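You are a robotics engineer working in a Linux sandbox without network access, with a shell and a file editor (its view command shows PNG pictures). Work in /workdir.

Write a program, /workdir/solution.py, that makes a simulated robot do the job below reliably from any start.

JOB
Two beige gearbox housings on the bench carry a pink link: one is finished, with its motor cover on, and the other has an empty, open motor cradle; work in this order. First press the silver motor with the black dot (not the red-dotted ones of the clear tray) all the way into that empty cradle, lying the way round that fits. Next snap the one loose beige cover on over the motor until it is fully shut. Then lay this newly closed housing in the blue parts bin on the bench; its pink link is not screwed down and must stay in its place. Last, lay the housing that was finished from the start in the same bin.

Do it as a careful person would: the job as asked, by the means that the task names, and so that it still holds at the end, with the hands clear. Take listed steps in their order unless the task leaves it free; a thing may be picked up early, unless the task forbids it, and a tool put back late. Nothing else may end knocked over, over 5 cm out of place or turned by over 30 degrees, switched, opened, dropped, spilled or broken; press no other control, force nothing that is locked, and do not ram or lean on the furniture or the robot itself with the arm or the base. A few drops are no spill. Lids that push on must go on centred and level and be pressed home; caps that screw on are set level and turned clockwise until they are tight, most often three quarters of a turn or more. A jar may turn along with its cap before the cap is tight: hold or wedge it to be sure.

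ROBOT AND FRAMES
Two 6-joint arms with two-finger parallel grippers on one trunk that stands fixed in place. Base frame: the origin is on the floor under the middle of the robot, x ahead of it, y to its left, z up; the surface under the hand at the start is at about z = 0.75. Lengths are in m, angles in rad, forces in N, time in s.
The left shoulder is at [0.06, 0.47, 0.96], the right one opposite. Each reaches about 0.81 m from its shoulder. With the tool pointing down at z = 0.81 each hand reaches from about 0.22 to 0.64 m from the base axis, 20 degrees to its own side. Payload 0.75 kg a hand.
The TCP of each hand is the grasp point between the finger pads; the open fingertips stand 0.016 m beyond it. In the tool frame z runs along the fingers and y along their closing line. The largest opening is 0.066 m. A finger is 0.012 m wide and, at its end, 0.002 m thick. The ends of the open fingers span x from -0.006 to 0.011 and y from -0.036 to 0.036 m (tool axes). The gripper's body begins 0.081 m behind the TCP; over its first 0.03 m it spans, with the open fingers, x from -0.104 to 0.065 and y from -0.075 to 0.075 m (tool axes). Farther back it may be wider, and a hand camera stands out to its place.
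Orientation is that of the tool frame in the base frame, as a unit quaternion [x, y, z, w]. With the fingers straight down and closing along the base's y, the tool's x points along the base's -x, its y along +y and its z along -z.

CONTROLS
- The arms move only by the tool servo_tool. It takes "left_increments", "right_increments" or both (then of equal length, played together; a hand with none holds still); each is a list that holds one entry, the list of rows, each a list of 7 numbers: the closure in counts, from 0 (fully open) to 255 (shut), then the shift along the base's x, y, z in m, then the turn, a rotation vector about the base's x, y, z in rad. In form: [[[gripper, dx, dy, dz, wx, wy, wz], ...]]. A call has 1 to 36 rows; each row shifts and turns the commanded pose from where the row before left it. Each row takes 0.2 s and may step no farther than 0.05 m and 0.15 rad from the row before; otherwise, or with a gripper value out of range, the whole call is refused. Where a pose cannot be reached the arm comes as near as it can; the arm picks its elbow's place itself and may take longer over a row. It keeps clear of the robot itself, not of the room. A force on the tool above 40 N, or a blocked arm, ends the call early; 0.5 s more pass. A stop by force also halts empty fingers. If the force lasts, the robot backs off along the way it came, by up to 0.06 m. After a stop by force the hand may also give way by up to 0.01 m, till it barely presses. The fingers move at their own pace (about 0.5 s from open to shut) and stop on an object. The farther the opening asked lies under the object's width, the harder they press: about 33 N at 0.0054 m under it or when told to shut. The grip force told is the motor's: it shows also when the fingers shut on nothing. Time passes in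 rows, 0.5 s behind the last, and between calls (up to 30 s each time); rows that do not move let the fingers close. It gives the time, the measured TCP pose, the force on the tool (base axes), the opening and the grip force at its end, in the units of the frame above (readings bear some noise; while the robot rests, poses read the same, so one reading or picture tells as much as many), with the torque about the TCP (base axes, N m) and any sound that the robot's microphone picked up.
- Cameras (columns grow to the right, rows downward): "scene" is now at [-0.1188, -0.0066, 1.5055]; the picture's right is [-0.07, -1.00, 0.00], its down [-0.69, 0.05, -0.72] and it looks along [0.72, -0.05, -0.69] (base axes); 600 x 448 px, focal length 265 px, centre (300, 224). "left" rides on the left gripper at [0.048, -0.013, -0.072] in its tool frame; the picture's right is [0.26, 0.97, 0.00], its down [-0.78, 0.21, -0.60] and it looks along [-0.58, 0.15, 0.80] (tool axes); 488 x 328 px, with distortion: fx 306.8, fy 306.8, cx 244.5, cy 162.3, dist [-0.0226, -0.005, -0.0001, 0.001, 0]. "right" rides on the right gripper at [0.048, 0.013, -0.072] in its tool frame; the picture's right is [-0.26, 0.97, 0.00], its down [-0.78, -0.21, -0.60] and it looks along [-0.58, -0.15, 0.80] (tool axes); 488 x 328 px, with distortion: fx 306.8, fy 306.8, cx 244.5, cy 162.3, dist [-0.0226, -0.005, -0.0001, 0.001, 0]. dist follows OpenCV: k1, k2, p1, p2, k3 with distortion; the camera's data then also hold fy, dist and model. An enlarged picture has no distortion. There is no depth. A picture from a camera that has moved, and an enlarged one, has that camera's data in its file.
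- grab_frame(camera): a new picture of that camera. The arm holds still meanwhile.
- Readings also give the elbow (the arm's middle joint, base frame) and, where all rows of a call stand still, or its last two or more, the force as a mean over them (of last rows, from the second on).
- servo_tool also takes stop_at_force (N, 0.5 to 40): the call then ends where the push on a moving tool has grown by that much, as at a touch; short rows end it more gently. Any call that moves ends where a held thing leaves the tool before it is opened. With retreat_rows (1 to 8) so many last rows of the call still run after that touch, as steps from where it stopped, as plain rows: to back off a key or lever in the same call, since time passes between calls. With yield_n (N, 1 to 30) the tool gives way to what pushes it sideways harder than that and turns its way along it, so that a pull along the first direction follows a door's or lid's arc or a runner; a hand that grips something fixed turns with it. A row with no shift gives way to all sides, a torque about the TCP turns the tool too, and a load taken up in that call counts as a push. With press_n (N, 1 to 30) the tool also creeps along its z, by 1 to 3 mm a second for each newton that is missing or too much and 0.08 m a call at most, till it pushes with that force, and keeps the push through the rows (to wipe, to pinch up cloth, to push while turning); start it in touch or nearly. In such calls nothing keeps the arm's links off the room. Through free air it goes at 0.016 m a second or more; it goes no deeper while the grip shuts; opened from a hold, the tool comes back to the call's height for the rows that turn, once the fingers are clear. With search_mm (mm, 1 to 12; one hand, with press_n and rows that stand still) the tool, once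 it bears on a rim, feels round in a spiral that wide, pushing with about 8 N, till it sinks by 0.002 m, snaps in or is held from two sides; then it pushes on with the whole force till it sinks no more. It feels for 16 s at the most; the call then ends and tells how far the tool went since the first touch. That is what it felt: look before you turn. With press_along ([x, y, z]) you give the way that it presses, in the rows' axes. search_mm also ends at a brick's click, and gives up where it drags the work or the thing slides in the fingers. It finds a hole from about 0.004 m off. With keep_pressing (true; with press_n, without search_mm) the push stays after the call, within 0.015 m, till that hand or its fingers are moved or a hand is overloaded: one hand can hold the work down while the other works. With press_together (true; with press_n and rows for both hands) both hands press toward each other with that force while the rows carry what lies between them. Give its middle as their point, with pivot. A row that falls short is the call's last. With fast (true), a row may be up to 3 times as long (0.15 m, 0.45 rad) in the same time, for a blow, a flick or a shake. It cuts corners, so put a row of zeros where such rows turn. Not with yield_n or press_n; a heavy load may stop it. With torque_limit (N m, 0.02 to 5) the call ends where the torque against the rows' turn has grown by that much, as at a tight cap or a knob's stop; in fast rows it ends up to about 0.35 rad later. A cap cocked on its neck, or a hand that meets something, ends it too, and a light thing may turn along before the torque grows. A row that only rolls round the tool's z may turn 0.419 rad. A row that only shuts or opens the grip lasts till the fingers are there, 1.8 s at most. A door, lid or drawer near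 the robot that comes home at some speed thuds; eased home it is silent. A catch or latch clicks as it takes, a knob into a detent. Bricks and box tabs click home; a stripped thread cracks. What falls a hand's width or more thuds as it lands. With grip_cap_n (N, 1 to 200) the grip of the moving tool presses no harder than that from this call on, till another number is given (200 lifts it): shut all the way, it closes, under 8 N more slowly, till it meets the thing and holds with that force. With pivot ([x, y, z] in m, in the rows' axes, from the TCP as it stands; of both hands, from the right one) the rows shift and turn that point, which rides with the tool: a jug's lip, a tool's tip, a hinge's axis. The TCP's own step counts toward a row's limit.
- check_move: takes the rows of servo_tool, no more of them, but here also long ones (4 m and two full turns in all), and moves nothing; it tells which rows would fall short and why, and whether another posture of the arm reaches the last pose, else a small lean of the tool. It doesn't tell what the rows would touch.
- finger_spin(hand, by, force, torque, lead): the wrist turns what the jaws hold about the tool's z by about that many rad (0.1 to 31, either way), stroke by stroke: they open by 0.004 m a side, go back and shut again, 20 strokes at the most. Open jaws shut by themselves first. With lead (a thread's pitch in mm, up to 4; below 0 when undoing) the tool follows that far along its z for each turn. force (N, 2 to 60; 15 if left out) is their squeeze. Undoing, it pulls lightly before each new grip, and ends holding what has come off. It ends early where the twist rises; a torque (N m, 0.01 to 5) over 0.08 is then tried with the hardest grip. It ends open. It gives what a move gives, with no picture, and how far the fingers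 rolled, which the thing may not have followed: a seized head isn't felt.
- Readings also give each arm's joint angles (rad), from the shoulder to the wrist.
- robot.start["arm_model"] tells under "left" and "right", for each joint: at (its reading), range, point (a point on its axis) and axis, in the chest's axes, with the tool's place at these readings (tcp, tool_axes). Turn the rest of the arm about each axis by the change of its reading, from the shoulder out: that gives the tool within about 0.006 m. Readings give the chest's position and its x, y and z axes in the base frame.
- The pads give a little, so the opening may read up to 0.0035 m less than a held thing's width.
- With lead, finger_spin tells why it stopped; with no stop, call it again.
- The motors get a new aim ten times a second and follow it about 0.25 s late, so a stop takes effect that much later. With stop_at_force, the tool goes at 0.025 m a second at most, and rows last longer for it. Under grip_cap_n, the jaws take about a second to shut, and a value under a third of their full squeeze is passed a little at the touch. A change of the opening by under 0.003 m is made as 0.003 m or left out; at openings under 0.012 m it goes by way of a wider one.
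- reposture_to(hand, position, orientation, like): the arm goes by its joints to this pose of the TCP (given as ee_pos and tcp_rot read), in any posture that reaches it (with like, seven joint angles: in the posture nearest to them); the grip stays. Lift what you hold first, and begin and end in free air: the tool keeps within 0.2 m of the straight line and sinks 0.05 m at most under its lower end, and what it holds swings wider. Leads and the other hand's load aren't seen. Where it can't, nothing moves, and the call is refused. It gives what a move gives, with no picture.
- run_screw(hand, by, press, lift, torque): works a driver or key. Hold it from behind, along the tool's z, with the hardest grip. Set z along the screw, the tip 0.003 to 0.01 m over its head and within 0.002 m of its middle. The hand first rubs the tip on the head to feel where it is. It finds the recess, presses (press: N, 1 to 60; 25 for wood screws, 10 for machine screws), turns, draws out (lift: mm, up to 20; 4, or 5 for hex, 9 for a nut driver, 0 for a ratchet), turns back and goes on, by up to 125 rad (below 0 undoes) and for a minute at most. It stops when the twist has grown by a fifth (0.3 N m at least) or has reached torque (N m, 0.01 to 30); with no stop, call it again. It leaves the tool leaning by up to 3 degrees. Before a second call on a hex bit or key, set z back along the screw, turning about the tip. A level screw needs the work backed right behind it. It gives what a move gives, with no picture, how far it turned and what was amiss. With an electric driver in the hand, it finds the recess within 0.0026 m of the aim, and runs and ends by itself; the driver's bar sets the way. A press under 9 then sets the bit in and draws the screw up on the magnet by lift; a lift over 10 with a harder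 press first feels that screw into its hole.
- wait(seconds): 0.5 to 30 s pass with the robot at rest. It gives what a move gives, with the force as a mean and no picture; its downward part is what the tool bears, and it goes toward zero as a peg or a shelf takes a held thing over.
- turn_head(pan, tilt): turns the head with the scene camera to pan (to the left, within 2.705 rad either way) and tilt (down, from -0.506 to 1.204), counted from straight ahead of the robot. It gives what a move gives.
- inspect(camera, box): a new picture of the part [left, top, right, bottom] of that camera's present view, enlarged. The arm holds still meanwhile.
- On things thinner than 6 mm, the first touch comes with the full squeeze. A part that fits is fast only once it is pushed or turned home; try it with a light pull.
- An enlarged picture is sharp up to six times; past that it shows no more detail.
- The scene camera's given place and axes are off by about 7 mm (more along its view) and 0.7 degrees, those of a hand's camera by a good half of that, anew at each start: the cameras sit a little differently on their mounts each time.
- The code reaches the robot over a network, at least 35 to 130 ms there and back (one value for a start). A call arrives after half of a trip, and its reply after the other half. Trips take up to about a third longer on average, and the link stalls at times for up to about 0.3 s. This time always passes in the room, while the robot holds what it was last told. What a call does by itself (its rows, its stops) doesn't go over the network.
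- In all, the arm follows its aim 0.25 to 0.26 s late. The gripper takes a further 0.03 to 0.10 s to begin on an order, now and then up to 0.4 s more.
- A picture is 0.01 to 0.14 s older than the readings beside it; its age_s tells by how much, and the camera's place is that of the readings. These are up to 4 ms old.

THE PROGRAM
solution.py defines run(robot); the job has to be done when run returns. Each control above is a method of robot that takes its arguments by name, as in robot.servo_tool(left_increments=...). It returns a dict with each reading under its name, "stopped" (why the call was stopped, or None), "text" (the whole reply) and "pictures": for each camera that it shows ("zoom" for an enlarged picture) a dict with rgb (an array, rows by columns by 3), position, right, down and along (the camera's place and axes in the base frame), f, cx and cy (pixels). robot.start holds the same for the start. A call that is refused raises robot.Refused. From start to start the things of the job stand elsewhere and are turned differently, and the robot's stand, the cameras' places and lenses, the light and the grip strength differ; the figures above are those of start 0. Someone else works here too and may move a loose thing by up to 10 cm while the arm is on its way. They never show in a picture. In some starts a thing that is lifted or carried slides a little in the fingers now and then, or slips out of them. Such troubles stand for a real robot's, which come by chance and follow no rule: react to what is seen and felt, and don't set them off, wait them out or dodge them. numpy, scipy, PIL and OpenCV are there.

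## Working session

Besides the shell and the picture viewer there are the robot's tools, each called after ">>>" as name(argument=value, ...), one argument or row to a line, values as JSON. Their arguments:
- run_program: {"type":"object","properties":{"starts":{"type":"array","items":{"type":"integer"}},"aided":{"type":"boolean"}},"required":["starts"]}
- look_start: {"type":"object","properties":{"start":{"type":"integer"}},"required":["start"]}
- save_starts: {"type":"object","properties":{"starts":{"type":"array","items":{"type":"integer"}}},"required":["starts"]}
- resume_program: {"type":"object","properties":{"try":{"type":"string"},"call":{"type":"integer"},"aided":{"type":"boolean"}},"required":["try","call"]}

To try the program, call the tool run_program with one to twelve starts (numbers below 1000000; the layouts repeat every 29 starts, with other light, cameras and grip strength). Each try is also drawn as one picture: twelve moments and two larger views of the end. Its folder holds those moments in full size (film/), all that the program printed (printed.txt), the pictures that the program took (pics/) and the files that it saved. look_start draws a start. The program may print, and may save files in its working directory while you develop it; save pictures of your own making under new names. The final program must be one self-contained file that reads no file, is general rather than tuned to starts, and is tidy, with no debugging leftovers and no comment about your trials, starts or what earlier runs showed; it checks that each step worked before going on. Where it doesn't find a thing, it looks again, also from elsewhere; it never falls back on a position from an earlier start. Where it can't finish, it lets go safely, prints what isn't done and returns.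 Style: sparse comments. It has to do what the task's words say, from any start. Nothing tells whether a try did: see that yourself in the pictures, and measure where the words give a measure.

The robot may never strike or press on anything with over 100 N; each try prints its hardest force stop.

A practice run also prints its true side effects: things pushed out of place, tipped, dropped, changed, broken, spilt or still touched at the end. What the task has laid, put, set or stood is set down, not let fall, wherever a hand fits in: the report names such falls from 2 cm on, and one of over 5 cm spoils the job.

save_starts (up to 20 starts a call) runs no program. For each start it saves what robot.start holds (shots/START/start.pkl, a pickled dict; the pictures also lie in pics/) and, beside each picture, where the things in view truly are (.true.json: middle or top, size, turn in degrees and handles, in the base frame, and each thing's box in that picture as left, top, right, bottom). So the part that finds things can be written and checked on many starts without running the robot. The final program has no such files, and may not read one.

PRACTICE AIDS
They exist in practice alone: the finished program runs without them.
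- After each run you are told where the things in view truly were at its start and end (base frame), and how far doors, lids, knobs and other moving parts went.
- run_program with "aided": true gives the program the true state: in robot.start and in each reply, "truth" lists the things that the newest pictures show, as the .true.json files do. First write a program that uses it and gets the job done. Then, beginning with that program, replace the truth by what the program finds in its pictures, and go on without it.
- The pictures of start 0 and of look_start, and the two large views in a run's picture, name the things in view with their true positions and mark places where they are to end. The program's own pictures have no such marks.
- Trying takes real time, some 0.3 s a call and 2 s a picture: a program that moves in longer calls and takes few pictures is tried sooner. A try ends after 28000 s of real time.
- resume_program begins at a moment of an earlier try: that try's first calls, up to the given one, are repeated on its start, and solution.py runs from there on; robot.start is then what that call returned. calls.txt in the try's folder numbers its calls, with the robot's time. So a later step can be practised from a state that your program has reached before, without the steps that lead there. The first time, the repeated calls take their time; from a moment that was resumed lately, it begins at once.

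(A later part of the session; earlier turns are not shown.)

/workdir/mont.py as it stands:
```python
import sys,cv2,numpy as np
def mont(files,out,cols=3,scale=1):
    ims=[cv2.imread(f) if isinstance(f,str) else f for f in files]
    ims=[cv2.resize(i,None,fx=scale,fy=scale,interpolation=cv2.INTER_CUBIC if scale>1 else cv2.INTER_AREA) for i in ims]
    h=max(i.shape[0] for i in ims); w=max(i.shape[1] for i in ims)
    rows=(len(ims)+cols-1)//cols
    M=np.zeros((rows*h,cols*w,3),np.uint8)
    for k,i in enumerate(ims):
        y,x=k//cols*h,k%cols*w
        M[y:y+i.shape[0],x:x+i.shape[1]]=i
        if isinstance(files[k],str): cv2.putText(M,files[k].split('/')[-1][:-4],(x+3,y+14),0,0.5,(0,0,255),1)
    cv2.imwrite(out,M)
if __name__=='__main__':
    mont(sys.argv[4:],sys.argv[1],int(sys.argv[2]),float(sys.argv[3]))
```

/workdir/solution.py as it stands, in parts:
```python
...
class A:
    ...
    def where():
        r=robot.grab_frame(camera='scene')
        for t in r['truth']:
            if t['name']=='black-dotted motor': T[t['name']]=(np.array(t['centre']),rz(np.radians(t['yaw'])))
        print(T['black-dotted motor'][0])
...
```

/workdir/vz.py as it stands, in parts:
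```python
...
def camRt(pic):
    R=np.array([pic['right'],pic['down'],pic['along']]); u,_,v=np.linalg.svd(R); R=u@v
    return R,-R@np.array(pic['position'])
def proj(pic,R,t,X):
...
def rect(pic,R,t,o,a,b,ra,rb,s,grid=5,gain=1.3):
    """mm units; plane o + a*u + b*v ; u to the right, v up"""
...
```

View /workdir/v/a.png

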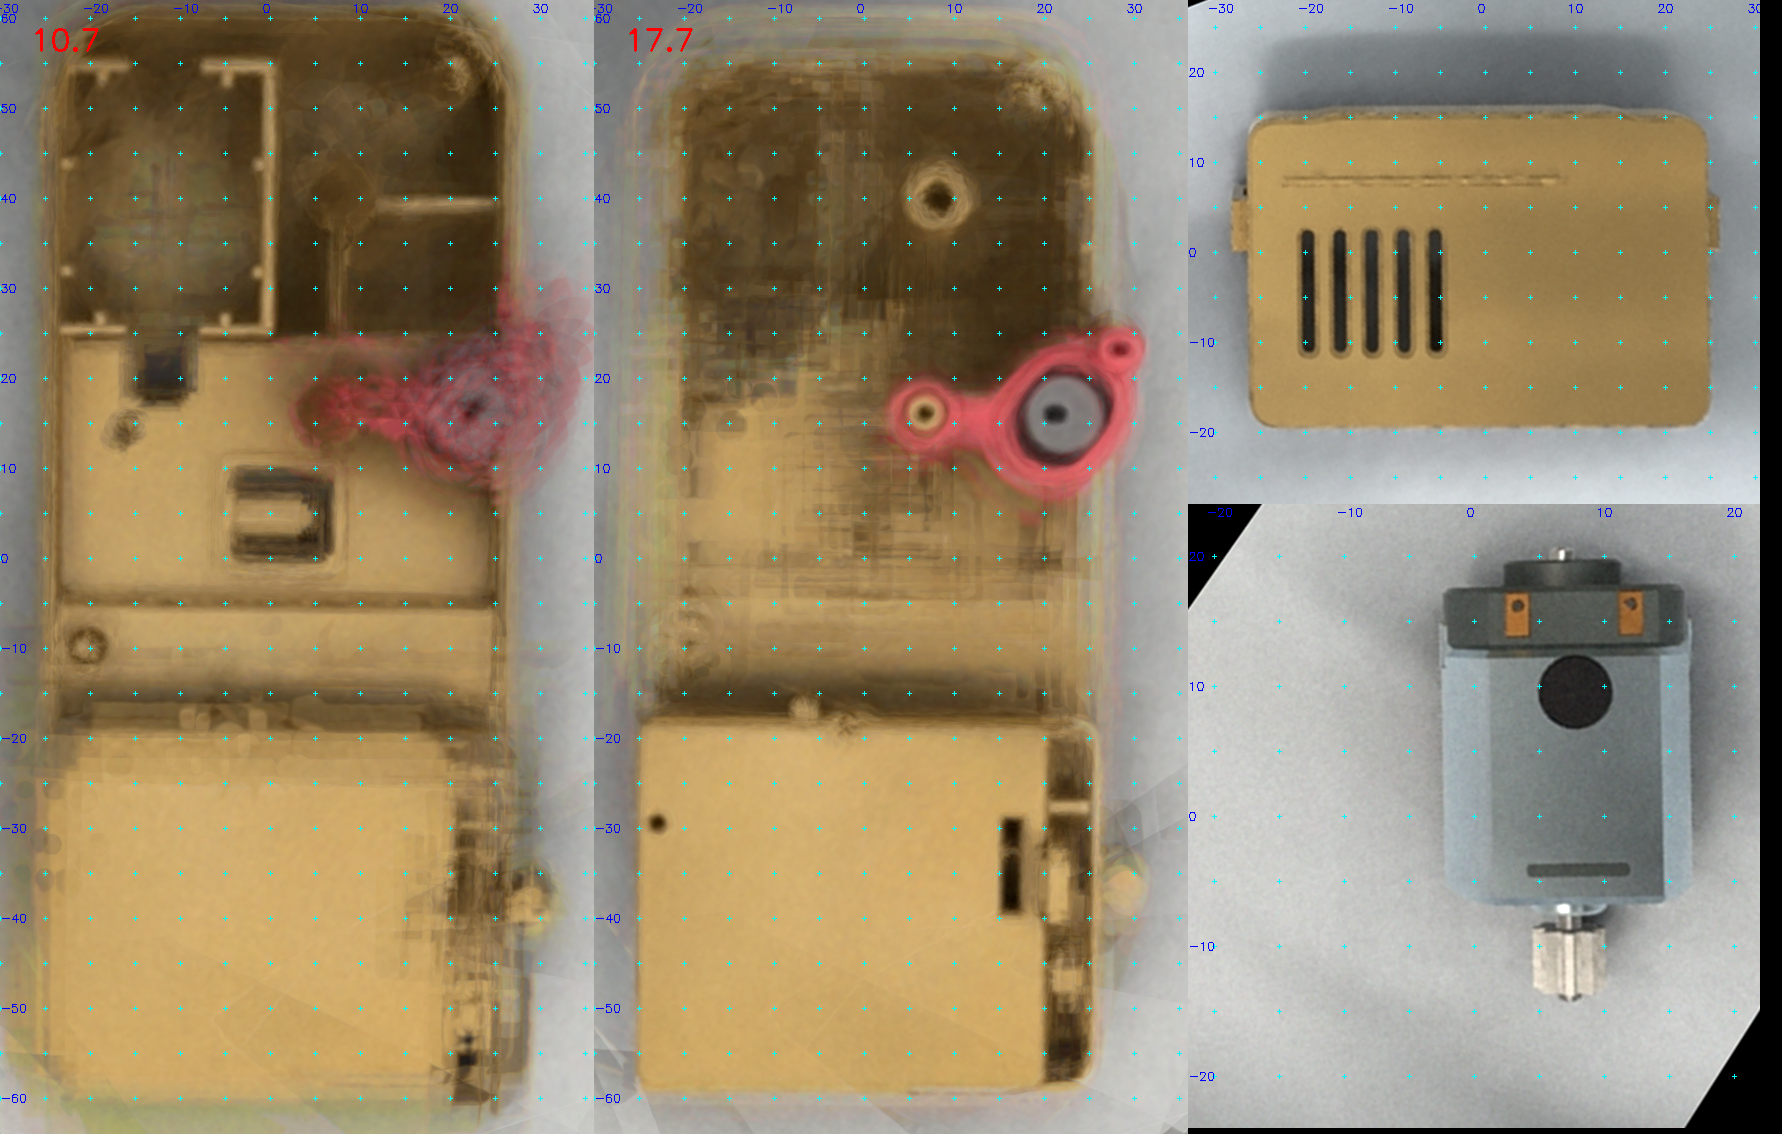

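```bash
mkdir -p /workdir/src; cd /workdir; cat > src/a_geom.py <<'E'
import itertools

import cv2
import numpy as np
from scipy.spatial.transform import Rotation

MM = 0.001
BENCH = 0.75
UP = np.array([0.0, 0.0, 1.0])


class Trouble(Exception):
    pass


# ---------------------------------------------------------------- poses

def rot(v):
    return cv2.Rodrigues(np.asarray(v, float))[0]


def rotvec(R):
    return Rotation.from_matrix(R[:3, :3]).as_rotvec()


def rx(a):
    c, s = np.cos(a), np.sin(a)
    return np.array([[1, 0, 0], [0, c, -s], [0, s, c]])


def ry(a):
    c, s = np.cos(a), np.sin(a)
    return np.array([[c, 0, s], [0, 1, 0], [-s, 0, c]])


def rz(a):
    c, s = np.cos(a), np.sin(a)
    return np.array([[c, -s, 0], [s, c, 0], [0, 0, 1]])


def pose(p=(0, 0, 0), R=None):
    T = np.eye(4)
    T[:3, 3] = p
    if R is not None:
        T[:3, :3] = R
    return T


def inv(T):
    return pose(-T[:3, :3].T @ T[:3, 3], T[:3, :3].T)


def apply(T, X):
    return np.asarray(X, float) @ T[:3, :3].T + T[:3, 3]


def shifted(T, d):
    return pose(T[:3, 3] + d, T[:3, :3])


def raised(T, h):
    return shifted(T, UP * h)


def lying(x, y, yaw):
    return pose((x, y, BENCH), rz(yaw))


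def yaw_of(T):
    return np.arctan2(T[1, 0] - T[0, 1], T[0, 0] + T[1, 1])


def tilt_of(T):
    return np.arccos(np.clip(T[2, 2], -1, 1))


def levelled(T):
    return lying(T[0, 3], T[1, 3], yaw_of(T))


def norm(v):
    return float(np.linalg.norm(v))


def wrap(a):
    return (a + np.pi) % (2 * np.pi) - np.pi


def frame(x, y, z):
    u, _, v = np.linalg.svd(np.column_stack([x, y, z]))
    return u @ v


def box_corners(x, y, z):
    return np.array(list(itertools.product(x, y, z)), float) * MM
E
cat > src/c_fit.py <<'E'


# ---------------------------------------------------------------- fitting edge models to pictures

YELLOW, BRIGHT, ORANGE, CONTRAST, BLUE = range(5)


class Model:
    """Edge samples in mm. Seen from outside, an edge has the higher value of its channel on its left."""

    def __init__(self, step, hull):
        self.step, self.hull, self.parts = step, hull, []

    def edge(self, points, channel=YELLOW, face=UP, limb=False, weight=1.0):
        P = np.asarray(points, float)
        run = np.r_[0, np.cumsum(np.linalg.norm(np.diff(P, axis=0), axis=1))]
        n = max(1, round(run[-1] / self.step))
        at = lambda s: np.column_stack([np.interp(s, run, P[:, k]) for k in range(3)])
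        s = (np.arange(n) + 0.5) * run[-1] / n
        along = at(s + 0.05) - at(s - 0.05)
        along /= np.linalg.norm(along, axis=1)[:, None]
        faces = face(at(s), along) if callable(face) else np.tile(face, (n, 1))
        self.parts.append((at(s) * MM, along, faces, np.full(n, channel), np.full(n, limb), np.full(n, weight)))

    def done(self):
        self.X, self.along, self.face, self.channel, self.limb, self.weight = map(np.concatenate, zip(*self.parts))
        self.centre = self.hull.mean(0)
        return self


def outward(X, along):
    return np.cross(along, UP)


def arc(x, y, z, r, a0=0, a1=360):
    a = np.radians(np.linspace(a0, a1, 25))
    return np.column_stack([x + r * np.cos(a), y + r * np.sin(a), np.full(25, z)])


def oblong(x0, x1, y0, y1, z, r=0.01):
    P = np.vstack([arc(x1 - r, y1 - r, z, r, 0, 90), arc(x0 + r, y1 - r, z, r, 90, 180),
                   arc(x0 + r, y0 + r, z, r, 180, 270), arc(x1 - r, y0 + r, z, r, 270, 360)])
    return np.vstack([P, P[:1]])


class View:
    """An undistorted picture, white-balanced on the bench, with its camera's pose."""

    def __init__(self, picture, camera=None, white=None):
        self.f = picture["f"]
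        self.c = np.array([picture["cx"], picture["cy"]]) - 0.5
        self.T = camera if camera is not None else pose(
            picture["position"], frame(picture["right"], picture["down"], picture["along"]))
        rgb = picture["rgb"].astype(np.float32)
        self.size = np.array(rgb.shape[1::-1])
        self.white = bench_white(rgb) if white is None else white
        self.rgb = rgb / self.white
        r, g, b = self.rgb.transpose(2, 0, 1)
        self.planes = np.dstack([1.6 * (0.75 * g + 0.25 * r - b), (r + g + b) / 3, r - b, b - r])
        self.hidden = np.zeros(rgb.shape[:2], np.uint8)
        self.blurs = {}

    def project(self, X):
        Y = apply(inv(self.T), X)
        return self.c + self.f * Y[..., :2] / np.maximum(Y[..., 2:], 1e-3)

    def ray(self, uv):
        return self.T[:3, :3] @ np.r_[(np.asarray(uv) - self.c) / self.f, 1]

    def on_level(self, uv, z):
        d = self.ray(uv)
        return self.T[:3, 3] + d * (z - self.T[2, 3]) / d[2]

    def scale(self, X):
        return self.f / max(apply(inv(self.T), X)[2], 0.02)

    def outline(self, X):
        return cv2.convexHull(np.clip(self.project(X), -9000, 9000).round().astype(np.int32))

    def mask(self, hulls, margin=0):
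        m = np.zeros_like(self.hidden)
        for X in hulls:
            cv2.fillConvexPoly(m, self.outline(X), 1)
            if margin:
                cv2.polylines(m, [self.outline(X)], True, 1, max(1, int(2 * margin * self.scale(X.mean(0)))))
        return m

    def without(self, hulls, margin=0.7 * MM):
        other = object.__new__(View)
        other.__dict__.update(self.__dict__, hidden=self.hidden | self.mask(hulls, margin))
        return other

    def shows(self, uv):
        i = np.clip(uv.round().astype(int), 0, self.size - 1)
        return np.all((uv > 2) & (uv < self.size - 3), axis=-1) & (self.hidden[i[..., 1], i[..., 0]] == 0)

    def blurred(self, sigma):
        sigma = 0.7 * 1.5 ** max(0, round(np.log(max(sigma, 0.7) / 0.7) / np.log(1.5)))
        if sigma not in self.blurs:
            self.blurs[sigma] = cv2.GaussianBlur(self.planes, (0, 0), sigma)
        return self.blurs[sigma], sigma

    def colour(self, X):
        uv = self.project(X)
        return sample(self.rgb, uv[None])[0][self.shows(uv)]


def bench_white(rgb):
    px = rgb[::4, ::4].reshape(-1, 3)
    level = px.mean(1)
    grey = (np.ptp(px, axis=1) < 0.3 * level) & (level > 70)
    if grey.sum() < 100:
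        return np.full(3, 150, np.float32)
    px = px[grey]
    return np.median(px[px.mean(1) >= np.median(px.mean(1))], axis=0)


def sample(image, uv):
    uv = uv.astype(np.float32)
    return cv2.remap(image, uv[..., 0], uv[..., 1], cv2.INTER_LINEAR, borderMode=cv2.BORDER_REPLICATE)


def facing(view, model, T):
    """Samples turned to the camera: their indices, pixels and left-hand normals."""
    sight = apply(inv(T), view.T[:3, 3]) - model.X
    sight /= np.linalg.norm(sight, axis=1)[:, None]
    cos = (sight * model.face).sum(1)
    i = np.flatnonzero(np.where(model.limb, np.abs(cos) < 0.053, cos > 0.06))
    uv = view.project(apply(T, model.X[i]))
    t = view.project(apply(T, model.X[i] + 1e-4 * model.along[i])) - uv
    t /= np.linalg.norm(t, axis=1)[:, None] + 1e-12
    return i, uv, np.column_stack([t[:, 1], -t[:, 0]])


def response(change, channel):
    pick = np.array([0, 1, 2, 1, 3])[channel].reshape(-1, *[1] * (change.ndim - 1))
    g = np.take_along_axis(change, pick, -1)[..., 0]
    either = channel == CONTRAST
    g[either] = np.hypot(g[either], 1.5 * change[either][..., 2])
    return g


def match_edges(view, model, T, reach):
    i, uv, n = facing(view, model, T)
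    seen = view.shows(uv)
    i, uv, n = i[seen], uv[seen], n[seen]
    if not len(i):
        return i, uv, n, np.zeros(0)
    span = max(reach * view.scale(apply(T, model.centre)), 2.0)
    planes, sigma = view.blurred(span / 7)
    s = np.linspace(-span, span, 29)
    line = uv[:, None] + n[:, None] * s[None, :, None]
    d = n[:, None] * sigma
    g = response(sample(planes, line + d) - sample(planes, line - d), model.channel[i])
    peak = (g[:, 1:-1] >= g[:, :-2]) & (g[:, 1:-1] > g[:, 2:]) & (g[:, 1:-1] > 0.02) & view.shows(line[:, 1:-1])
    merit = np.where(peak, np.sqrt(np.abs(g[:, 1:-1])) * np.exp(-(s[1:-1] / span) ** 2), 0)
    k, rows = merit.argmax(1) + 1, np.arange(len(i))
    a, b, c = g[rows, k - 1], g[rows, k], g[rows, k + 1]
    at = s[k] + (s[1] - s[0]) * np.clip(0.5 * (a - c) / np.minimum(a - 2 * b + c, -1e-9), -1, 1)
    return i, uv + n * at[:, None], n, np.where(merit.max(1) > 0, np.clip(b / 0.1, 0, 1), 0)


class Fit:
    def __init__(self, T, score, count):
        self.T, self.score, self.count = T, score, count


def fit(views, model, T, reaches=(2.5, 1.5, 0.9, 0.6, 0.5), firm=(20, 20, 20, 0.2, 0.2, 0.5), prior=None):
    """Refines a pose. firm: how far it may stray from the prior, in mm and rad along the model's axes."""
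    prior = T if prior is None else prior
    stiff = 1 / (np.array(firm) * [MM, MM, MM, 1, 1, 1])
    about = pose(model.centre)
    score = count = 0
    for reach in np.array(reaches) * MM:
        found = [(v, *match_edges(v, model, T, reach)) for v in views]
        for _ in range(4):
            D = inv(prior @ about) @ T @ about
            H, b = np.diag(stiff ** 2), -stiff ** 2 * np.r_[D[:3, 3], rotvec(D)]
            good = total = count = 0
            for view, i, uv, n, strength in found:
                if not len(i):
                    continue
                C = inv(view.T) @ T
                Y = apply(C, model.X[i])
                k = view.f / Y[:, 2:]
                r = ((uv - view.c - k * Y[:, :2]) * n).sum(1)
                g = k * np.column_stack([n, -(n * Y[:, :2]).sum(1) / Y[:, 2]]) @ C[:3, :3]
                J = np.hstack([g, np.cross(model.X[i] - model.centre, g)])
                soft = np.maximum(0.22 * reach * k[:, 0], 0.6)
                w = model.weight[i] * strength / (1 + (r / soft) ** 2) ** 1.5 / (3 * soft) ** 2
                H += J.T @ (J * w[:, None])
                b += J.T @ (w * r)
                near = np.abs(r) < np.maximum(0.25 * MM * k[:, 0], 0.9)
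                good += (model.weight[i] * np.minimum(2 * strength, 1) * near).sum()
                total += model.weight[i].sum()
                count += len(i)
            step = np.linalg.solve(H, b)
            T = T @ about @ pose(step[:3], rot(step[3:])) @ inv(about)
            score = good / max(total, 25)
    return Fit(T, score, count)


def seek(view, model, T, span, turns, keep=3, grain=1.0):
    """Rough poses near T, slid on its level by up to span and turned by the given angles, best first."""
    centre = apply(T, model.centre)
    k = view.scale(centre)
    stride = max(1, round(grain * MM * k))
    planes, sigma = view.blurred(stride)
    gy, gx = (d[::stride, ::stride] * 2 * sigma for d in np.gradient(planes, axis=(0, 1)))
    clear = view.hidden[::stride, ::stride, None] == 0
    m = max(1, int(span * k / stride))
    gx, gy = (np.pad(d * clear, ((2 * m, 2 * m), (2 * m, 2 * m), (0, 0))) for d in (gx, gy))
    rough = []
    for turn in turns:
        S = T @ pose(model.centre, rz(turn)) @ pose(-model.centre)
        i, uv, n = facing(view, model, S)
        cell = (uv / stride).round().astype(int) + m
        usable = np.flatnonzero(np.all((cell >= 0) & (cell < np.array(gx.shape[1::-1]) - 2 * m), axis=1))
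        usable = usable[::max(1, len(usable) // 150)]
        if len(usable) < 8:
            continue
        change = np.stack([gx[y:y + 2 * m + 1, x:x + 2 * m + 1] * a + gy[y:y + 2 * m + 1, x:x + 2 * m + 1] * b
                           for (x, y), (a, b) in zip(cell[usable], n[usable].astype(np.float32))])
        g = np.tanh(response(change, model.channel[i[usable]]) / 0.12)
        total = np.tensordot(model.weight[i[usable]], g, 1) / len(usable)
        y, x = np.unravel_index(total.argmax(), total.shape)
        there = view.on_level(view.project(centre) + stride * np.array([x - m, y - m]), centre[2])
        rough.append((total.max(), shifted(S, there - centre)))
    return [S for _, S in sorted(rough, key=lambda r: -r[0])[:keep]]
E
cat > modeldev.py <<'E'
exec(open('src/a_geom.py').read()); exec(open('src/c_fit.py').read())
import pickle
from scipy.optimize import least_squares
from mont import mont
HP=dict(W=25.8,rim=12.3,r=10,t=1.6,box=17.8,by=-18.4,br=3,deck=8.6,hx=-17,hy=13.6,hr=1.6,p0=-16.6,p1=-9.4,p2=17,
 u0=-4.9,u1=5.8,u2=-0.2,u3=9.2,u4=4.2,u5=2,u6=6.6,uz=8.9,s0=14.6,s1=16.8,s2=-40,s3=-29.5,lx=-23.7,ly=-30,lr=1,
 bx=7,bby=39,bz=19.2,bo=3.7,bi=2,cx=19,cy=52,cz=14.3,co=2.5,ci=1.1,w0=-1.8,w1=-0.4,wz=10.7,wy=54.9,fx=-21.2,fy=-10.4,fz=13.4,dy=24.2)
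def housing(P,covered=False):
    P=type('P',(),P); m=Model(1.5,box_corners((-26,26),(-60,60),(0,18)))
    def end(z,t=0): return np.vstack([arc(P.W-P.r,60-P.r,z,P.r-t,0,90),arc(P.r-P.W,60-P.r,z,P.r-t,90,180)])
    def front(z): return np.vstack([arc(P.br-P.W,P.br-60,z,P.br,180,270),arc(P.W-P.br,P.br-60,z,P.br,270,360)])
    m.edge(np.vstack([end(0),front(0),end(0)[:1]]),face=outward)
    if not covered:
        m.edge(np.vstack([[P.W,26,P.rim],end(P.rim),[-P.W,P.by,P.rim]]))
        m.edge(np.vstack([[P.W-P.t,27,P.rim],end(P.rim,P.t),[P.t-P.W,26,P.rim]])[::-1])
        for x,y,z,ro,ri in ((P.bx,P.bby,P.bz,P.bo,P.bi),(P.cx,P.cy,P.cz,P.co,P.ci)):
            m.edge(arc(x,y,z,ro)); m.edge(arc(x,y,z,ri)[::-1])
        m.edge([[P.w1,26,P.wz],[P.w1,P.wy,P.wz],[-8,P.wy,P.wz]]); m.edge([[P.w0,53,P.wz],[P.w0,27,P.wz]])
        m.edge([[P.p1,P.dy-1,P.deck],[P.p1,P.p2,P.deck],[P.p0,P.p2,P.deck],[P.p0,P.dy-1,P.deck]])
    else: m.edge([[-P.W,22,P.rim],[-P.W,P.by,P.rim]])
    m.edge([[P.W,P.by,P.rim],[P.W,6,P.rim]])
    m.edge(np.vstack([[-P.W,P.by,P.box],[-P.W,-60,P.box],arc(P.W-P.br,P.br-60,P.box,P.br,270,360),[P.W,-44,P.box]]))
    m.edge(arc(P.hx,P.hy,P.deck,P.hr)[::-1]); m.edge(arc(P.lx,P.ly,P.box,P.lr)[::-1]); m.edge(arc(P.fx,P.fy,P.fz,P.ci)[::-1])
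    m.edge([[x,y,P.uz] for x,y in ((P.u0,P.u3),(P.u1,P.u3),(P.u1,P.u2),(P.u0,P.u2),(P.u0,P.u5),(P.u4,P.u5),(P.u4,P.u6),(P.u0,P.u6),(P.u0,P.u3))])
    m.edge(oblong(P.s0,P.s1,P.s2,P.s3,P.box)[::-1])
    return m.done()
def draw(view,model,T,s=2,reach=0.6e-3):
    im=cv2.resize(np.clip(view.rgb[:,:,::-1]*170,0,255).astype(np.uint8),None,fx=s,fy=s,interpolation=cv2.INTER_CUBIC)
    i,uv,n,st=match_edges(view,model,T,reach); p=view.project(apply(T,model.X[i]))
    for a,b,w in zip(p,uv,st):
        good=w>0.3 and norm(a-b)<max(0.9,0.25e-3*view.scale(apply(T,model.centre)))
        cv2.circle(im,tuple((((a+0.5)*s-0.5)*8).astype(int)),10,(0,255,0) if good else (0,0,255),-1,cv2.LINE_AA,3)
    return im
def ba(groups,Ts,build,P,fixed=(),iters=4,reaches=(1.2,0.8,0.6,0.5)):
    """groups: list of lists of views; build(P,k)->model"""
    keys=[k for k in P if k not in fixed]
    for reach in reaches:
        ms=[build(P,k) for k in range(len(groups))]
        rows=[];dm={}
        for kk in keys:
            Q=dict(P); Q[kk]+=1e-5; cache={}
            for k in range(len(groups)):
                n=len(ms[k].X)
                if n not in cache:
                    m2=build(Q,k); cache[n]=(m2.X-ms[k].X)/1e-5 if len(m2.X)==n else ms[k].X*0
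                dm[kk,k]=cache[n]
        Js=[];rs=[];ws=[];so=[]
        for k,g in enumerate(groups):
            for v in g:
                m=ms[k]; i,uv,n,st=match_edges(v,m,Ts[k],reach*MM)
                if not len(i): continue
                C=inv(v.T)@Ts[k]; Y=apply(C,m.X[i]); kk_=v.f/Y[:,2:]
                r=((uv-v.c-kk_*Y[:,:2])*n).sum(1)
                gg=kk_*np.column_stack([n,-(n*Y[:,:2]).sum(1)/Y[:,2]])@C[:3,:3]
                Jm=np.zeros((len(i),len(keys)+6*len(groups)))
                for a,kk in enumerate(keys): Jm[:,a]=(gg*dm[kk,k][i]).sum(1)
                Jm[:,len(keys)+6*k:len(keys)+6*k+6]=np.hstack([gg,np.cross(m.X[i],gg)])
                Js.append(Jm);rs.append(r);ws.append(st*m.weight[i]);so.append(np.maximum(0.22*reach*MM*kk_[:,0],0.6))
        Jm=np.vstack(Js);r=np.concatenate(rs);w0=np.concatenate(ws);so=np.concatenate(so); x=np.zeros(Jm.shape[1])
        for it in range(8):
            e=r-Jm@x; w=w0/(1+(e/so)**2)**1.5
            reg=np.r_[np.full(len(keys),1.0),np.tile([1e3]*3+[10]*3,len(groups))]
            x=np.linalg.solve(Jm.T@(Jm*w[:,None])+np.diag(reg),Jm.T@(w*r))
        for a,kk in enumerate(keys): P[kk]+=x[a]
        for k in range(len(groups)):
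            d=x[len(keys)+6*k:][:6]; Ts[k]=Ts[k]@pose(d[:3],rot(d[3:]))
        print(reach,'med px',np.median(np.abs(e[w0>0.3])))
    print({k:round(float(v),2) for k,v in P.items()})
E
cat > ba2.py <<'E'
exec(open('modeldev.py').read())
import time
np.set_printoptions(precision=2,suppress=True,linewidth=200)
T,L=pickle.load(open('runs/007_start7/log.pkl','rb'))
c,Ro=T['housing with a loose link']; T0=pose(np.r_[(c+Ro@[-0.003,0,0])[:2],BENCH],Ro)
m=housing(HP); G=[];Ts=[]
for k in range(18):
    g=[View(L[2*k]['pic'])]; g.append(View(L[2*k+1]['pic'],white=g[0].white)); t=time.time()
    fs=[fit(g,m,S) for S in seek(g[0],m,T0,0.025,np.radians([-5,0,5]),2)]
    f=max(fs,key=lambda f:f.score); print(k,round(f.score,2),(inv(T0)@f.T)[:3,3]*1000,np.degrees(rotvec(inv(T0)@f.T)),round(time.time()-t,2))
    G.append(g);Ts.append(f.T)
for i in range(2): ba(G,Ts,lambda P,k:housing(P),HP)
pickle.dump((HP,Ts),open('HP.pkl','wb'))
m=housing(HP); print([round(fit(g,m,S).score,2) for g,S in zip(G,Ts)])
mont([draw(G[k][z],m,Ts[k],1.6) for k,z in ((6,0),(6,1),(12,0),(16,1))],'v/a.png',2)
E
time python3 ba2.py
```

```text
0 0.77 [ 3.36 -1.11  3.12] [ 0.6  -2.03  0.87] 0.12
1 0.7 [ 2.05 -1.08  1.74] [ 0.08 -2.05  0.39] 0.11
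2 0.69 [0.42 1.17 2.7 ] [ 0.69 -1.34  0.8 ] 0.1
3 0.67 [0.01 3.6  3.8 ] [ 0.42 -1.86  0.77] 0.09
4 0.58 [1.22 0.45 4.33] [-0.38 -1.83  0.45] 0.11
5 0.71 [1.3  6.84 2.84] [ 1.68 -1.69  1.06] 0.11
6 0.74 [1.6  7.88 5.32] [ 0.64 -1.08  0.74] 0.11
7 0.73 [4.35 9.55 4.95] [ 0.8  -1.26  0.55] 0.1
8 0.62 [ 2.5  10.73  5.82] [1.53 0.07 1.13] 0.11
9 0.83 [ 6.84 10.05  3.11] [ 1.77 -1.03  0.78] 0.11
10 0.85 [9.94 7.27 0.55] [ 1.41 -1.45 -0.02] 0.11
11 0.82 [8.86 7.93 2.13] [ 1.56 -2.03  0.74] 0.09
12 0.83 [9.95 5.7  1.56] [ 1.45 -1.01  0.7 ] 0.1
13 0.78 [ 7.06 -6.24  2.65] [-0.24 -1.03 -0.48] 0.09
14 0.65 [ 6.88 11.66  0.36] [ 1.97 -0.22  1.34] 0.1
15 0.86 [10.    3.    1.49] [ 1.7  -2.01  0.57] 0.09
16 0.7 [10.96  5.14 -0.09] [ 2.19 -2.02  0.74] 0.1
17 0.67 [7.74 0.44 1.3 ] [ 1.31 -1.85  0.43] 0.09
1.2 med px 0.26169685655304775
0.8 med px 0.2186161571366547
0.6 med px 0.2034705724613148
0.5 med px 0.19704743560625884
{'W': 25.96, 'rim': 13.38, 'r': 10.48, 't': 1.62, 'box': 19.12, 'by': -18.44, 'br': 3.91, 'deck': 9.43, 'hx': -17.0, 'hy': 13.03, 'hr': 1.42, 'p0': -16.5, 'p1': -9.48, 'p2': 16.67, 'u0': -4.78, 'u1': 5.77, 'u2': -0.57, 'u3': 8.8, 'u4': 4.24, 'u5': 1.65, 'u6': 6.34, 'uz': 9.55, 's0': 15.1, 's1': 16.88, 's2': -39.73, 's3': -29.69, 'lx': -23.53, 'ly': -30.39, 'lr': 0.71, 'bx': 7.0, 'bby': 39.01, 'bz': 19.45, 'bo': 3.68, 'bi': 1.91, 'cx': 19.03, 'cy': 51.98, 'cz': 14.42, 'co': 2.47, 'ci': 0.9, 'w0': -2.04, 'w1': -0.6, 'wz': 11.5, 'wy': 54.29, 'fx': -21.04, 'fy': -10.9, 'fz': 14.51, 'dy': 24.2}
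1.2 med px 0.25486943359999115
0.8 med px 0.22074970994297327
0.6 med px 0.2023608385075905
0.5 med px 0.19430803553329262
{'W': 25.98, 'rim': 13.39, 'r': 10.48, 't': 1.62, 'box': 19.16, 'by': -18.38, 'br': 3.82, 'deck': 9.44, 'hx': -17.02, 'hy': 12.99, 'hr': 1.42, 'p0': -16.51, 'p1': -9.49, 'p2': 16.65, 'u0': -4.78, 'u1': 5.75, 'u2': -0.59, 'u3': 8.77, 'u4': 4.23, 'u5': 1.62, 'u6': 6.3, 'uz': 9.56, 's0': 15.09, 's1': 16.88, 's2': -39.74, 's3': -29.74, 'lx': -23.56, 'ly': -30.41, 'lr': 0.71, 'bx': 7.0, 'bby': 39.0, 'bz': 19.45, 'bo': 3.68, 'bi': 1.91, 'cx': 19.04, 'cy': 51.97, 'cz': 14.42, 'co': 2.48, 'ci': 0.9, 'w0': -2.04, 'w1': -0.6, 'wz': 11.51, 'wy': 54.29, 'fx': -21.07, 'fy': -10.93, 'fz': 14.51, 'dy': 24.2}
[np.float64(0.88), np.float64(0.77), np.float64(0.83), np.float64(0.83), np.float64(0.81), np.float64(0.88), np.float64(0.91), np.float64(0.9), np.float64(0.89), np.float64(0.93), np.float64(0.9), np.float64(0.94), np.float64(0.88), np.float64(0.81), np.float64(0.75), np.float64(0.94), np.float64(0.89), np.float64(0.82)]
real	0m6.209s
user	0m9.236s
sys	0m0.791s
```

View /workdir/v/a.png

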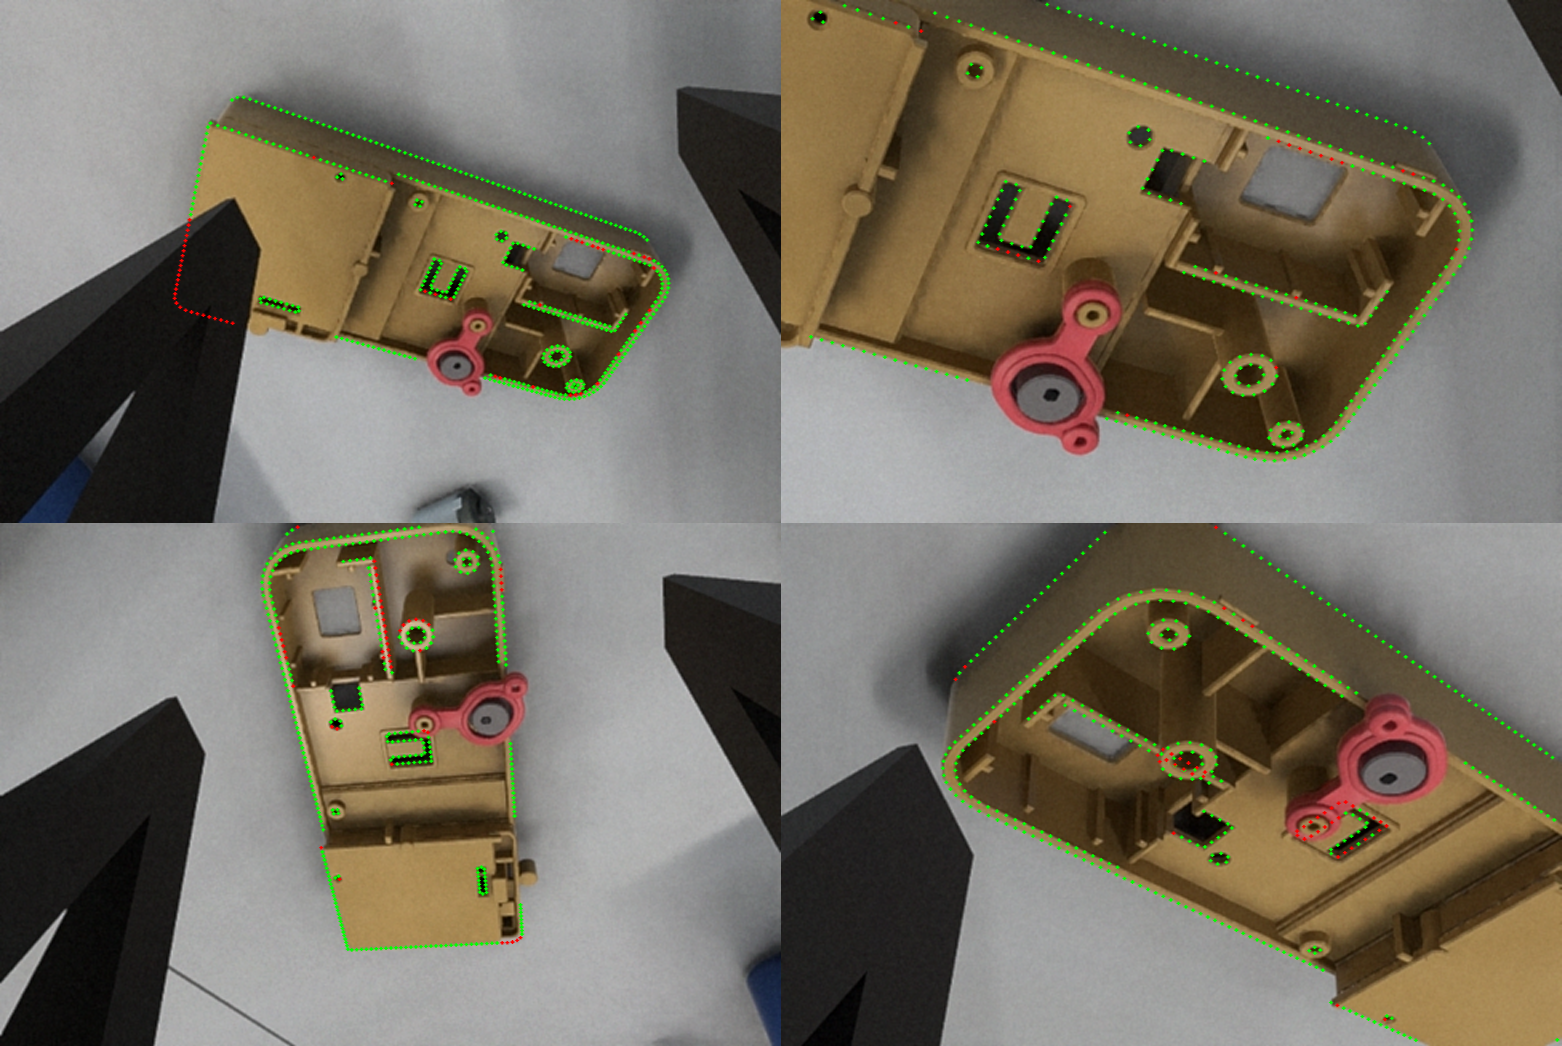

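```bash
cd /workdir; cat >> modeldev.py <<'E'
CP=dict(W=26.0,D=17.4,r=3,top=12.5,sx=-19.2,sp=3.55,sw=0.8,sy0=-9.4,sy1=4.4,low=3.4,lr=10,ly=17.4,lw=26)
def cover(P,m=None,o=(0,0,0)):
    P=type('P',(),P); own=m is None; o=np.array(o)
    if own: m=Model(1.0,box_corners((-26,26),(-17.4,17.4),(3,12.5)))
    m.edge(oblong(-P.W,P.W,-P.D,P.D,P.top,P.r)+o)
    for k in range(5):
        x=P.sx+k*P.sp; m.edge(oblong(x-P.sw,x+P.sw,P.sy0,P.sy1,P.top-0.3,0.75)[::-1]+o)
    if own:
        m.edge([[P.lw,-14,P.low],[P.lw,0,P.low]],face=outward); m.edge([[-P.lw,0,P.low],[-P.lw,-14,P.low]],face=outward)
        m.edge([[15,P.ly,P.low],[-15,P.ly,P.low]],face=outward)
    return m.done()
MP=dict(R=10,H=7.5,f=-12.5,c=7.5,b=12.5,dy=4.3,dr=2.9,sy=-10.2,sw=4,sh=0.5,tx=4.5,tw=0.95,t0=8.7,t1=12,tz=15.1,pr=2.9,p0=-20.5,p1=-15,cR=9.9,cH=7.5)
def motor(P):
    P=type('P',(),P); m=Model(0.7,box_corners((-10,10),(-12.5,12.5),(0,15)))
    top=7.5+P.H; a=np.sqrt(P.R**2-P.H**2); lim=np.arcsin(P.H/P.R)
    def section(y,R=P.R,lo=-1):
        t=np.linspace(lo*lim,lim,12); s=np.column_stack([R*np.cos(t),np.full(12,y),7.5+R*np.sin(t)])
        return np.vstack([s,s[::-1]*[-1,1,1]])
    def radial(X,al):
        n=np.cross([0,-1,0],al); return n*np.sign((n*(X-[0,0,7.5])).sum(1))[:,None]
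    m.edge(arc(0,P.dy,top,P.dr)[::-1],BRIGHT,weight=2)
    m.edge(oblong(-P.sw,P.sw,P.sy-P.sh,P.sy+P.sh,top,0.4)[::-1],BRIGHT)
    for x in (-P.tx,P.tx): m.edge(oblong(x-P.tw,x+P.tw,P.t0,P.t1,P.tz),ORANGE,weight=2)
    m.edge(section(P.c,lo=0.4),BRIGHT,radial)
    m.edge(section(P.f),CONTRAST,radial); m.edge(section(P.b,P.cR),CONTRAST,radial)
    for s in (-1,1):
        m.edge([[s*a,P.f+1,top],[s*a,P.c-1,top]],CONTRAST,weight=0.5)
        for t in np.radians(np.arange(-45,46,6)):
            n=np.array([s*np.cos(t),0,np.sin(t)]); m.edge([n*P.R+[0,P.f+1,7.5],n*P.R+[0,P.c-3,7.5]],CONTRAST,n,True,0.5)
    return m.done()
E
cat > ba3.py <<'E'
exec(open('modeldev.py').read())
import time, vz
np.set_printoptions(precision=2,suppress=True,linewidth=200)
HP,TH=pickle.load(open('HP.pkl','rb'))
T,L=pickle.load(open('runs/007_start7/log.pkl','rb'))
def init(G,m,T0,span=0.022,keep=2,grain=1.0,**k):
    Ts=[]
    for g in G:
        fs=[fit(g,m,S,**k) for S in seek(g[0],m,T0,span,np.radians([-5,0,5]),keep,grain)]
        f=max(fs,key=lambda f:f.score); print(round(f.score,2),(inv(T0)@f.T)[:3,3]*1000,np.degrees(rotvec(inv(T0)@f.T)))
        Ts.append(f.T)
    return Ts
c,Ro=T['motor cover']; T0=pose(np.r_[c[:2],BENCH],Ro)
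G=[[View(L[k]['pic'])] for k in range(64,75)]
Ts=init(G,cover(CP),T0)
for i in range(2): ba(G,Ts,lambda P,k:cover(P),CP,fixed=('top','W','lr'))
m=cover(CP); print([round(float(fit(g,m,S).score),2) for g,S in zip(G,Ts)])
ims=[draw(G[k][0],m,Ts[k],1.1) for k in (1,7,9)]
c,Ro=T['closed motor housing']; T0=pose(np.r_[(c+Ro@[-0.003,0,0])[:2],BENCH],Ro)
G=[]
for k in range(46,64,2):
    v=View(L[k]['pic']); G.append([v,View(L[k+1]['pic'],white=v.white)])
XP=dict(ox=0,oy=42.5,oz=10.2,W=CP['W'],D=CP['D'],sx=CP['sx'],sp=CP['sp'])
def closed(P,k=0): return cover(dict(CP,**{a:P[a] for a in('W','D','sx','sp')}),housing(HP,True),(P['ox'],P['oy'],P['oz']))
Ts=init(G,closed(XP),T0)
for i in range(2): ba(G,Ts,closed,XP)
m=closed(XP); print([round(float(fit(g,m,S).score),2) for g,S in zip(G,Ts)])
ims+=[draw(G[k][1],m,Ts[k],1.1) for k in (0,2,8)]
pickle.dump(Ts,open('Tclosed.pkl','wb'))
T2,L2=pickle.load(open('runs/008_start7/log.pkl','rb'))
c,Ro=T2['black-dotted motor']; T0=pose(np.r_[(c+Ro@[0,0.002,0])[:2],BENCH],Ro)
G=[[View(L2[k]['pic'])] for k in range(12,25)]
Ts=init(G,motor(MP),T0,keep=3,grain=0.5,reaches=(1.2,0.8,0.6,0.4),firm=(20,20,6,.05,.05,.5))
for i in range(2): ba(G,Ts,lambda P,k:motor(P),MP,fixed=('f','b','pr','p0','p1','cH'),reaches=(0.6,0.5,0.4,0.3))
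m=motor(MP); print([round(float(fit(g,m,S,(0.5,0.4)).score),2) for g,S in zip(G,Ts)])
ims+=[draw(G[k][0],m,Ts[k],1.1) for k in (0,5,11)]
pickle.dump((CP,XP,MP),open('CP.pkl','wb'))
mont(ims,'v/a.png',3)
S=[]
for k in range(18):
    pic=L[2*k+1]['pic']; C=inv(View(pic).T)@TH[k]; a=((-30,4),(14,62),16)
    S.append(vz.rect(pic,C[:3,:3],C[:3,3]*1000,[0,0,11.5],[1,0,0],[0,1,0],*a,0,1.6))
mm=np.percentile(np.array(S),35,axis=0).astype(np.uint8); g=vz.rect(dict(pic,rgb=pic['rgb']*0),C[:3,:3],C[:3,3]*1000,[0,0,11.5],[1,0,0],[0,1,0],*a,5); mm[g.sum(-1)>0]=g[g.sum(-1)>0]
cv2.imwrite('v/b.png',mm)
E
time python3 ba3.py
```

```text
0.87 [ 3.34 -0.08 -2.79] [ 0.54 -0.98  0.23]
0.76 [ 4.    2.28 -2.99] [ 0.24 -1.04  0.1 ]
0.85 [ 2.83  0.79 -1.07] [ 0.02 -2.28 -0.1 ]
0.81 [ 0.88 -0.54  0.57] [-2.28 -3.21  0.8 ]
0.88 [1.14 1.7  0.03] [-0.74 -2.05  0.57]
0.94 [-1.48 -0.28 -0.91] [-0.26 -0.85  0.29]
0.93 [-0.72 -2.94 -1.66] [-2.88  1.58 -0.21]
0.84 [-1.79 -3.41 -1.48] [-1.41 -0.37  0.24]
0.88 [-0.62 -4.21 -0.19] [-1.68  0.47 -0.15]
0.9 [ 0.41 -6.16  1.12] [-2.35 -0.3   0.36]
0.84 [ 0.24 -4.03  0.18] [-1.29  0.54  0.47]
1.2 med px 0.2256219801859745
0.8 med px 0.20283062481788786
0.6 med px 0.17843286781656334
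0.5 med px 0.1609860916682798
{'W': 26.0, 'D': 17.57, 'r': 3.43, 'top': 12.5, 'sx': -19.35, 'sp': 3.63, 'sw': 0.69, 'sy0': -9.06, 'sy1': 4.51, 'low': 4.08, 'lr': 10.0, 'ly': 17.71, 'lw': 25.88}
1.2 med px 0.2195362379054424
0.8 med px 0.20028146575262007
0.6 med px 0.17665232677987025
0.5 med px 0.15971229474754617
{'W': 26.0, 'D': 17.57, 'r': 3.44, 'top': 12.5, 'sx': -19.35, 'sp': 3.63, 'sw': 0.69, 'sy0': -9.06, 'sy1': 4.52, 'low': 4.05, 'lr': 10.0, 'ly': 17.67, 'lw': 25.86}
[0.93, 0.81, 0.92, 0.92, 0.95, 0.96, 0.95, 0.94, 0.96, 0.88, 0.92]
0.81 [-0.88 -5.73 -0.88] [-2.    0.99 -0.38]
0.81 [ 0.08 -4.4  -1.38] [-1.64  0.72 -0.46]
0.82 [ 4.87 -4.56 -2.18] [-1.8  -0.2  -0.71]
0.9 [ 1.82 -2.64 -0.77] [-1.95  0.55 -0.32]
0.87 [ 1.08  0.48 -0.56] [-1.43  0.79  0.03]
0.83 [-2.65  1.42 -0.48] [-0.5   1.15 -0.35]
0.89 [-4.25 -0.49  0.19] [-0.69  0.91 -0.16]
0.92 [-3.47 -3.42 -0.16] [-0.98  1.1  -0.09]
0.79 [-5.19 -3.33  0.8 ] [-1.25  1.92 -0.26]
1.2 med px 0.26841558875361243
0.8 med px 0.23167783686034804
0.6 med px 0.2087052826540241
0.5 med px 0.20405359320775068
{'ox': -0.04, 'oy': 42.34, 'oz': 9.78, 'W': 25.91, 'D': 17.63, 'sx': -19.12, 'sp': 3.61}
1.2 med px 0.2636909338650313
0.8 med px 0.22662157763327545
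0.6 med px 0.21188911779227282
0.5 med px 0.20115956392182818
{'ox': -0.03, 'oy': 42.3, 'oz': 9.76, 'W': 25.91, 'D': 17.64, 'sx': -19.13, 'sp': 3.61}
[0.82, 0.83, 0.85, 0.92, 0.85, 0.84, 0.89, 0.95, 0.83]
0.89 [ 0.13 -1.27  0.69] [-4.77 -1.06 -0.58]
0.8 [ 5.09  0.1  -0.33] [-1.86 -0.32 -0.42]
0.79 [3.09 2.14 0.14] [-3.71 -0.81 -1.99]
0.77 [2.08 4.47 1.16] [-2.25 -0.94  0.65]
0.87 [-0.92  0.24  2.93] [-0.15  0.46  0.92]
0.83 [ 7.67  3.2  -0.63] [ 0.17 -1.98  0.84]
0.83 [ 8.42  3.44 -2.3 ] [ 0.77 -0.88  1.11]
0.89 [8.52 1.54 1.23] [1.88 0.12 1.55]
0.9 [ 9.91 -0.38  2.39] [ 2.67 -1.54  0.38]
0.81 [ 8.23 -4.42 -0.41] [ 2.2  -1.95  0.13]
0.85 [ 2.48 -5.63 -3.65] [ 0.9   1.01 -0.41]
0.8 [-2.82 -7.34  1.77] [-2.64 -0.29 -0.6 ]
0.7 [ 1.   -4.25 -2.38] [ 0.62 -0.62 -1.13]
0.6 med px 0.3072653138765107
0.5 med px 0.2492161303097239
0.4 med px 0.19759849462239287
0.3 med px 0.16105348167968334
{'R': 10.5, 'H': 7.89, 'f': -12.5, 'c': 7.18, 'b': 12.5, 'dy': 4.31, 'dr': 3.03, 'sy': -10.25, 'sw': 4.11, 'sh': 0.52, 'tx': 4.58, 'tw': 1.0, 't0': 8.87, 't1': 12.5, 'tz': 15.59, 'pr': 2.9, 'p0': -20.5, 'p1': -15.0, 'cR': 10.32, 'cH': 7.5}
0.6 med px 0.1799073228980411
0.5 med px 0.15980569020811164
0.4 med px 0.15019173114848564
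0.3 med px 0.14017733578256056
{'R': 10.54, 'H': 7.91, 'f': -12.5, 'c': 7.17, 'b': 12.5, 'dy': 4.3, 'dr': 3.04, 'sy': -10.27, 'sw': 4.14, 'sh': 0.52, 'tx': 4.6, 'tw': 1.0, 't0': 8.86, 't1': 12.51, 'tz': 15.64, 'pr': 2.9, 'p0': -20.5, 'p1': -15.0, 'cR': 10.35, 'cH': 7.5}
[0.96, 0.84, 0.95, 0.93, 0.88, 0.94, 0.93, 0.94, 0.96, 0.96, 0.95, 0.92, 0.69]
real	0m6.533s
user	0m10.171s
sys	0m0.475s
```

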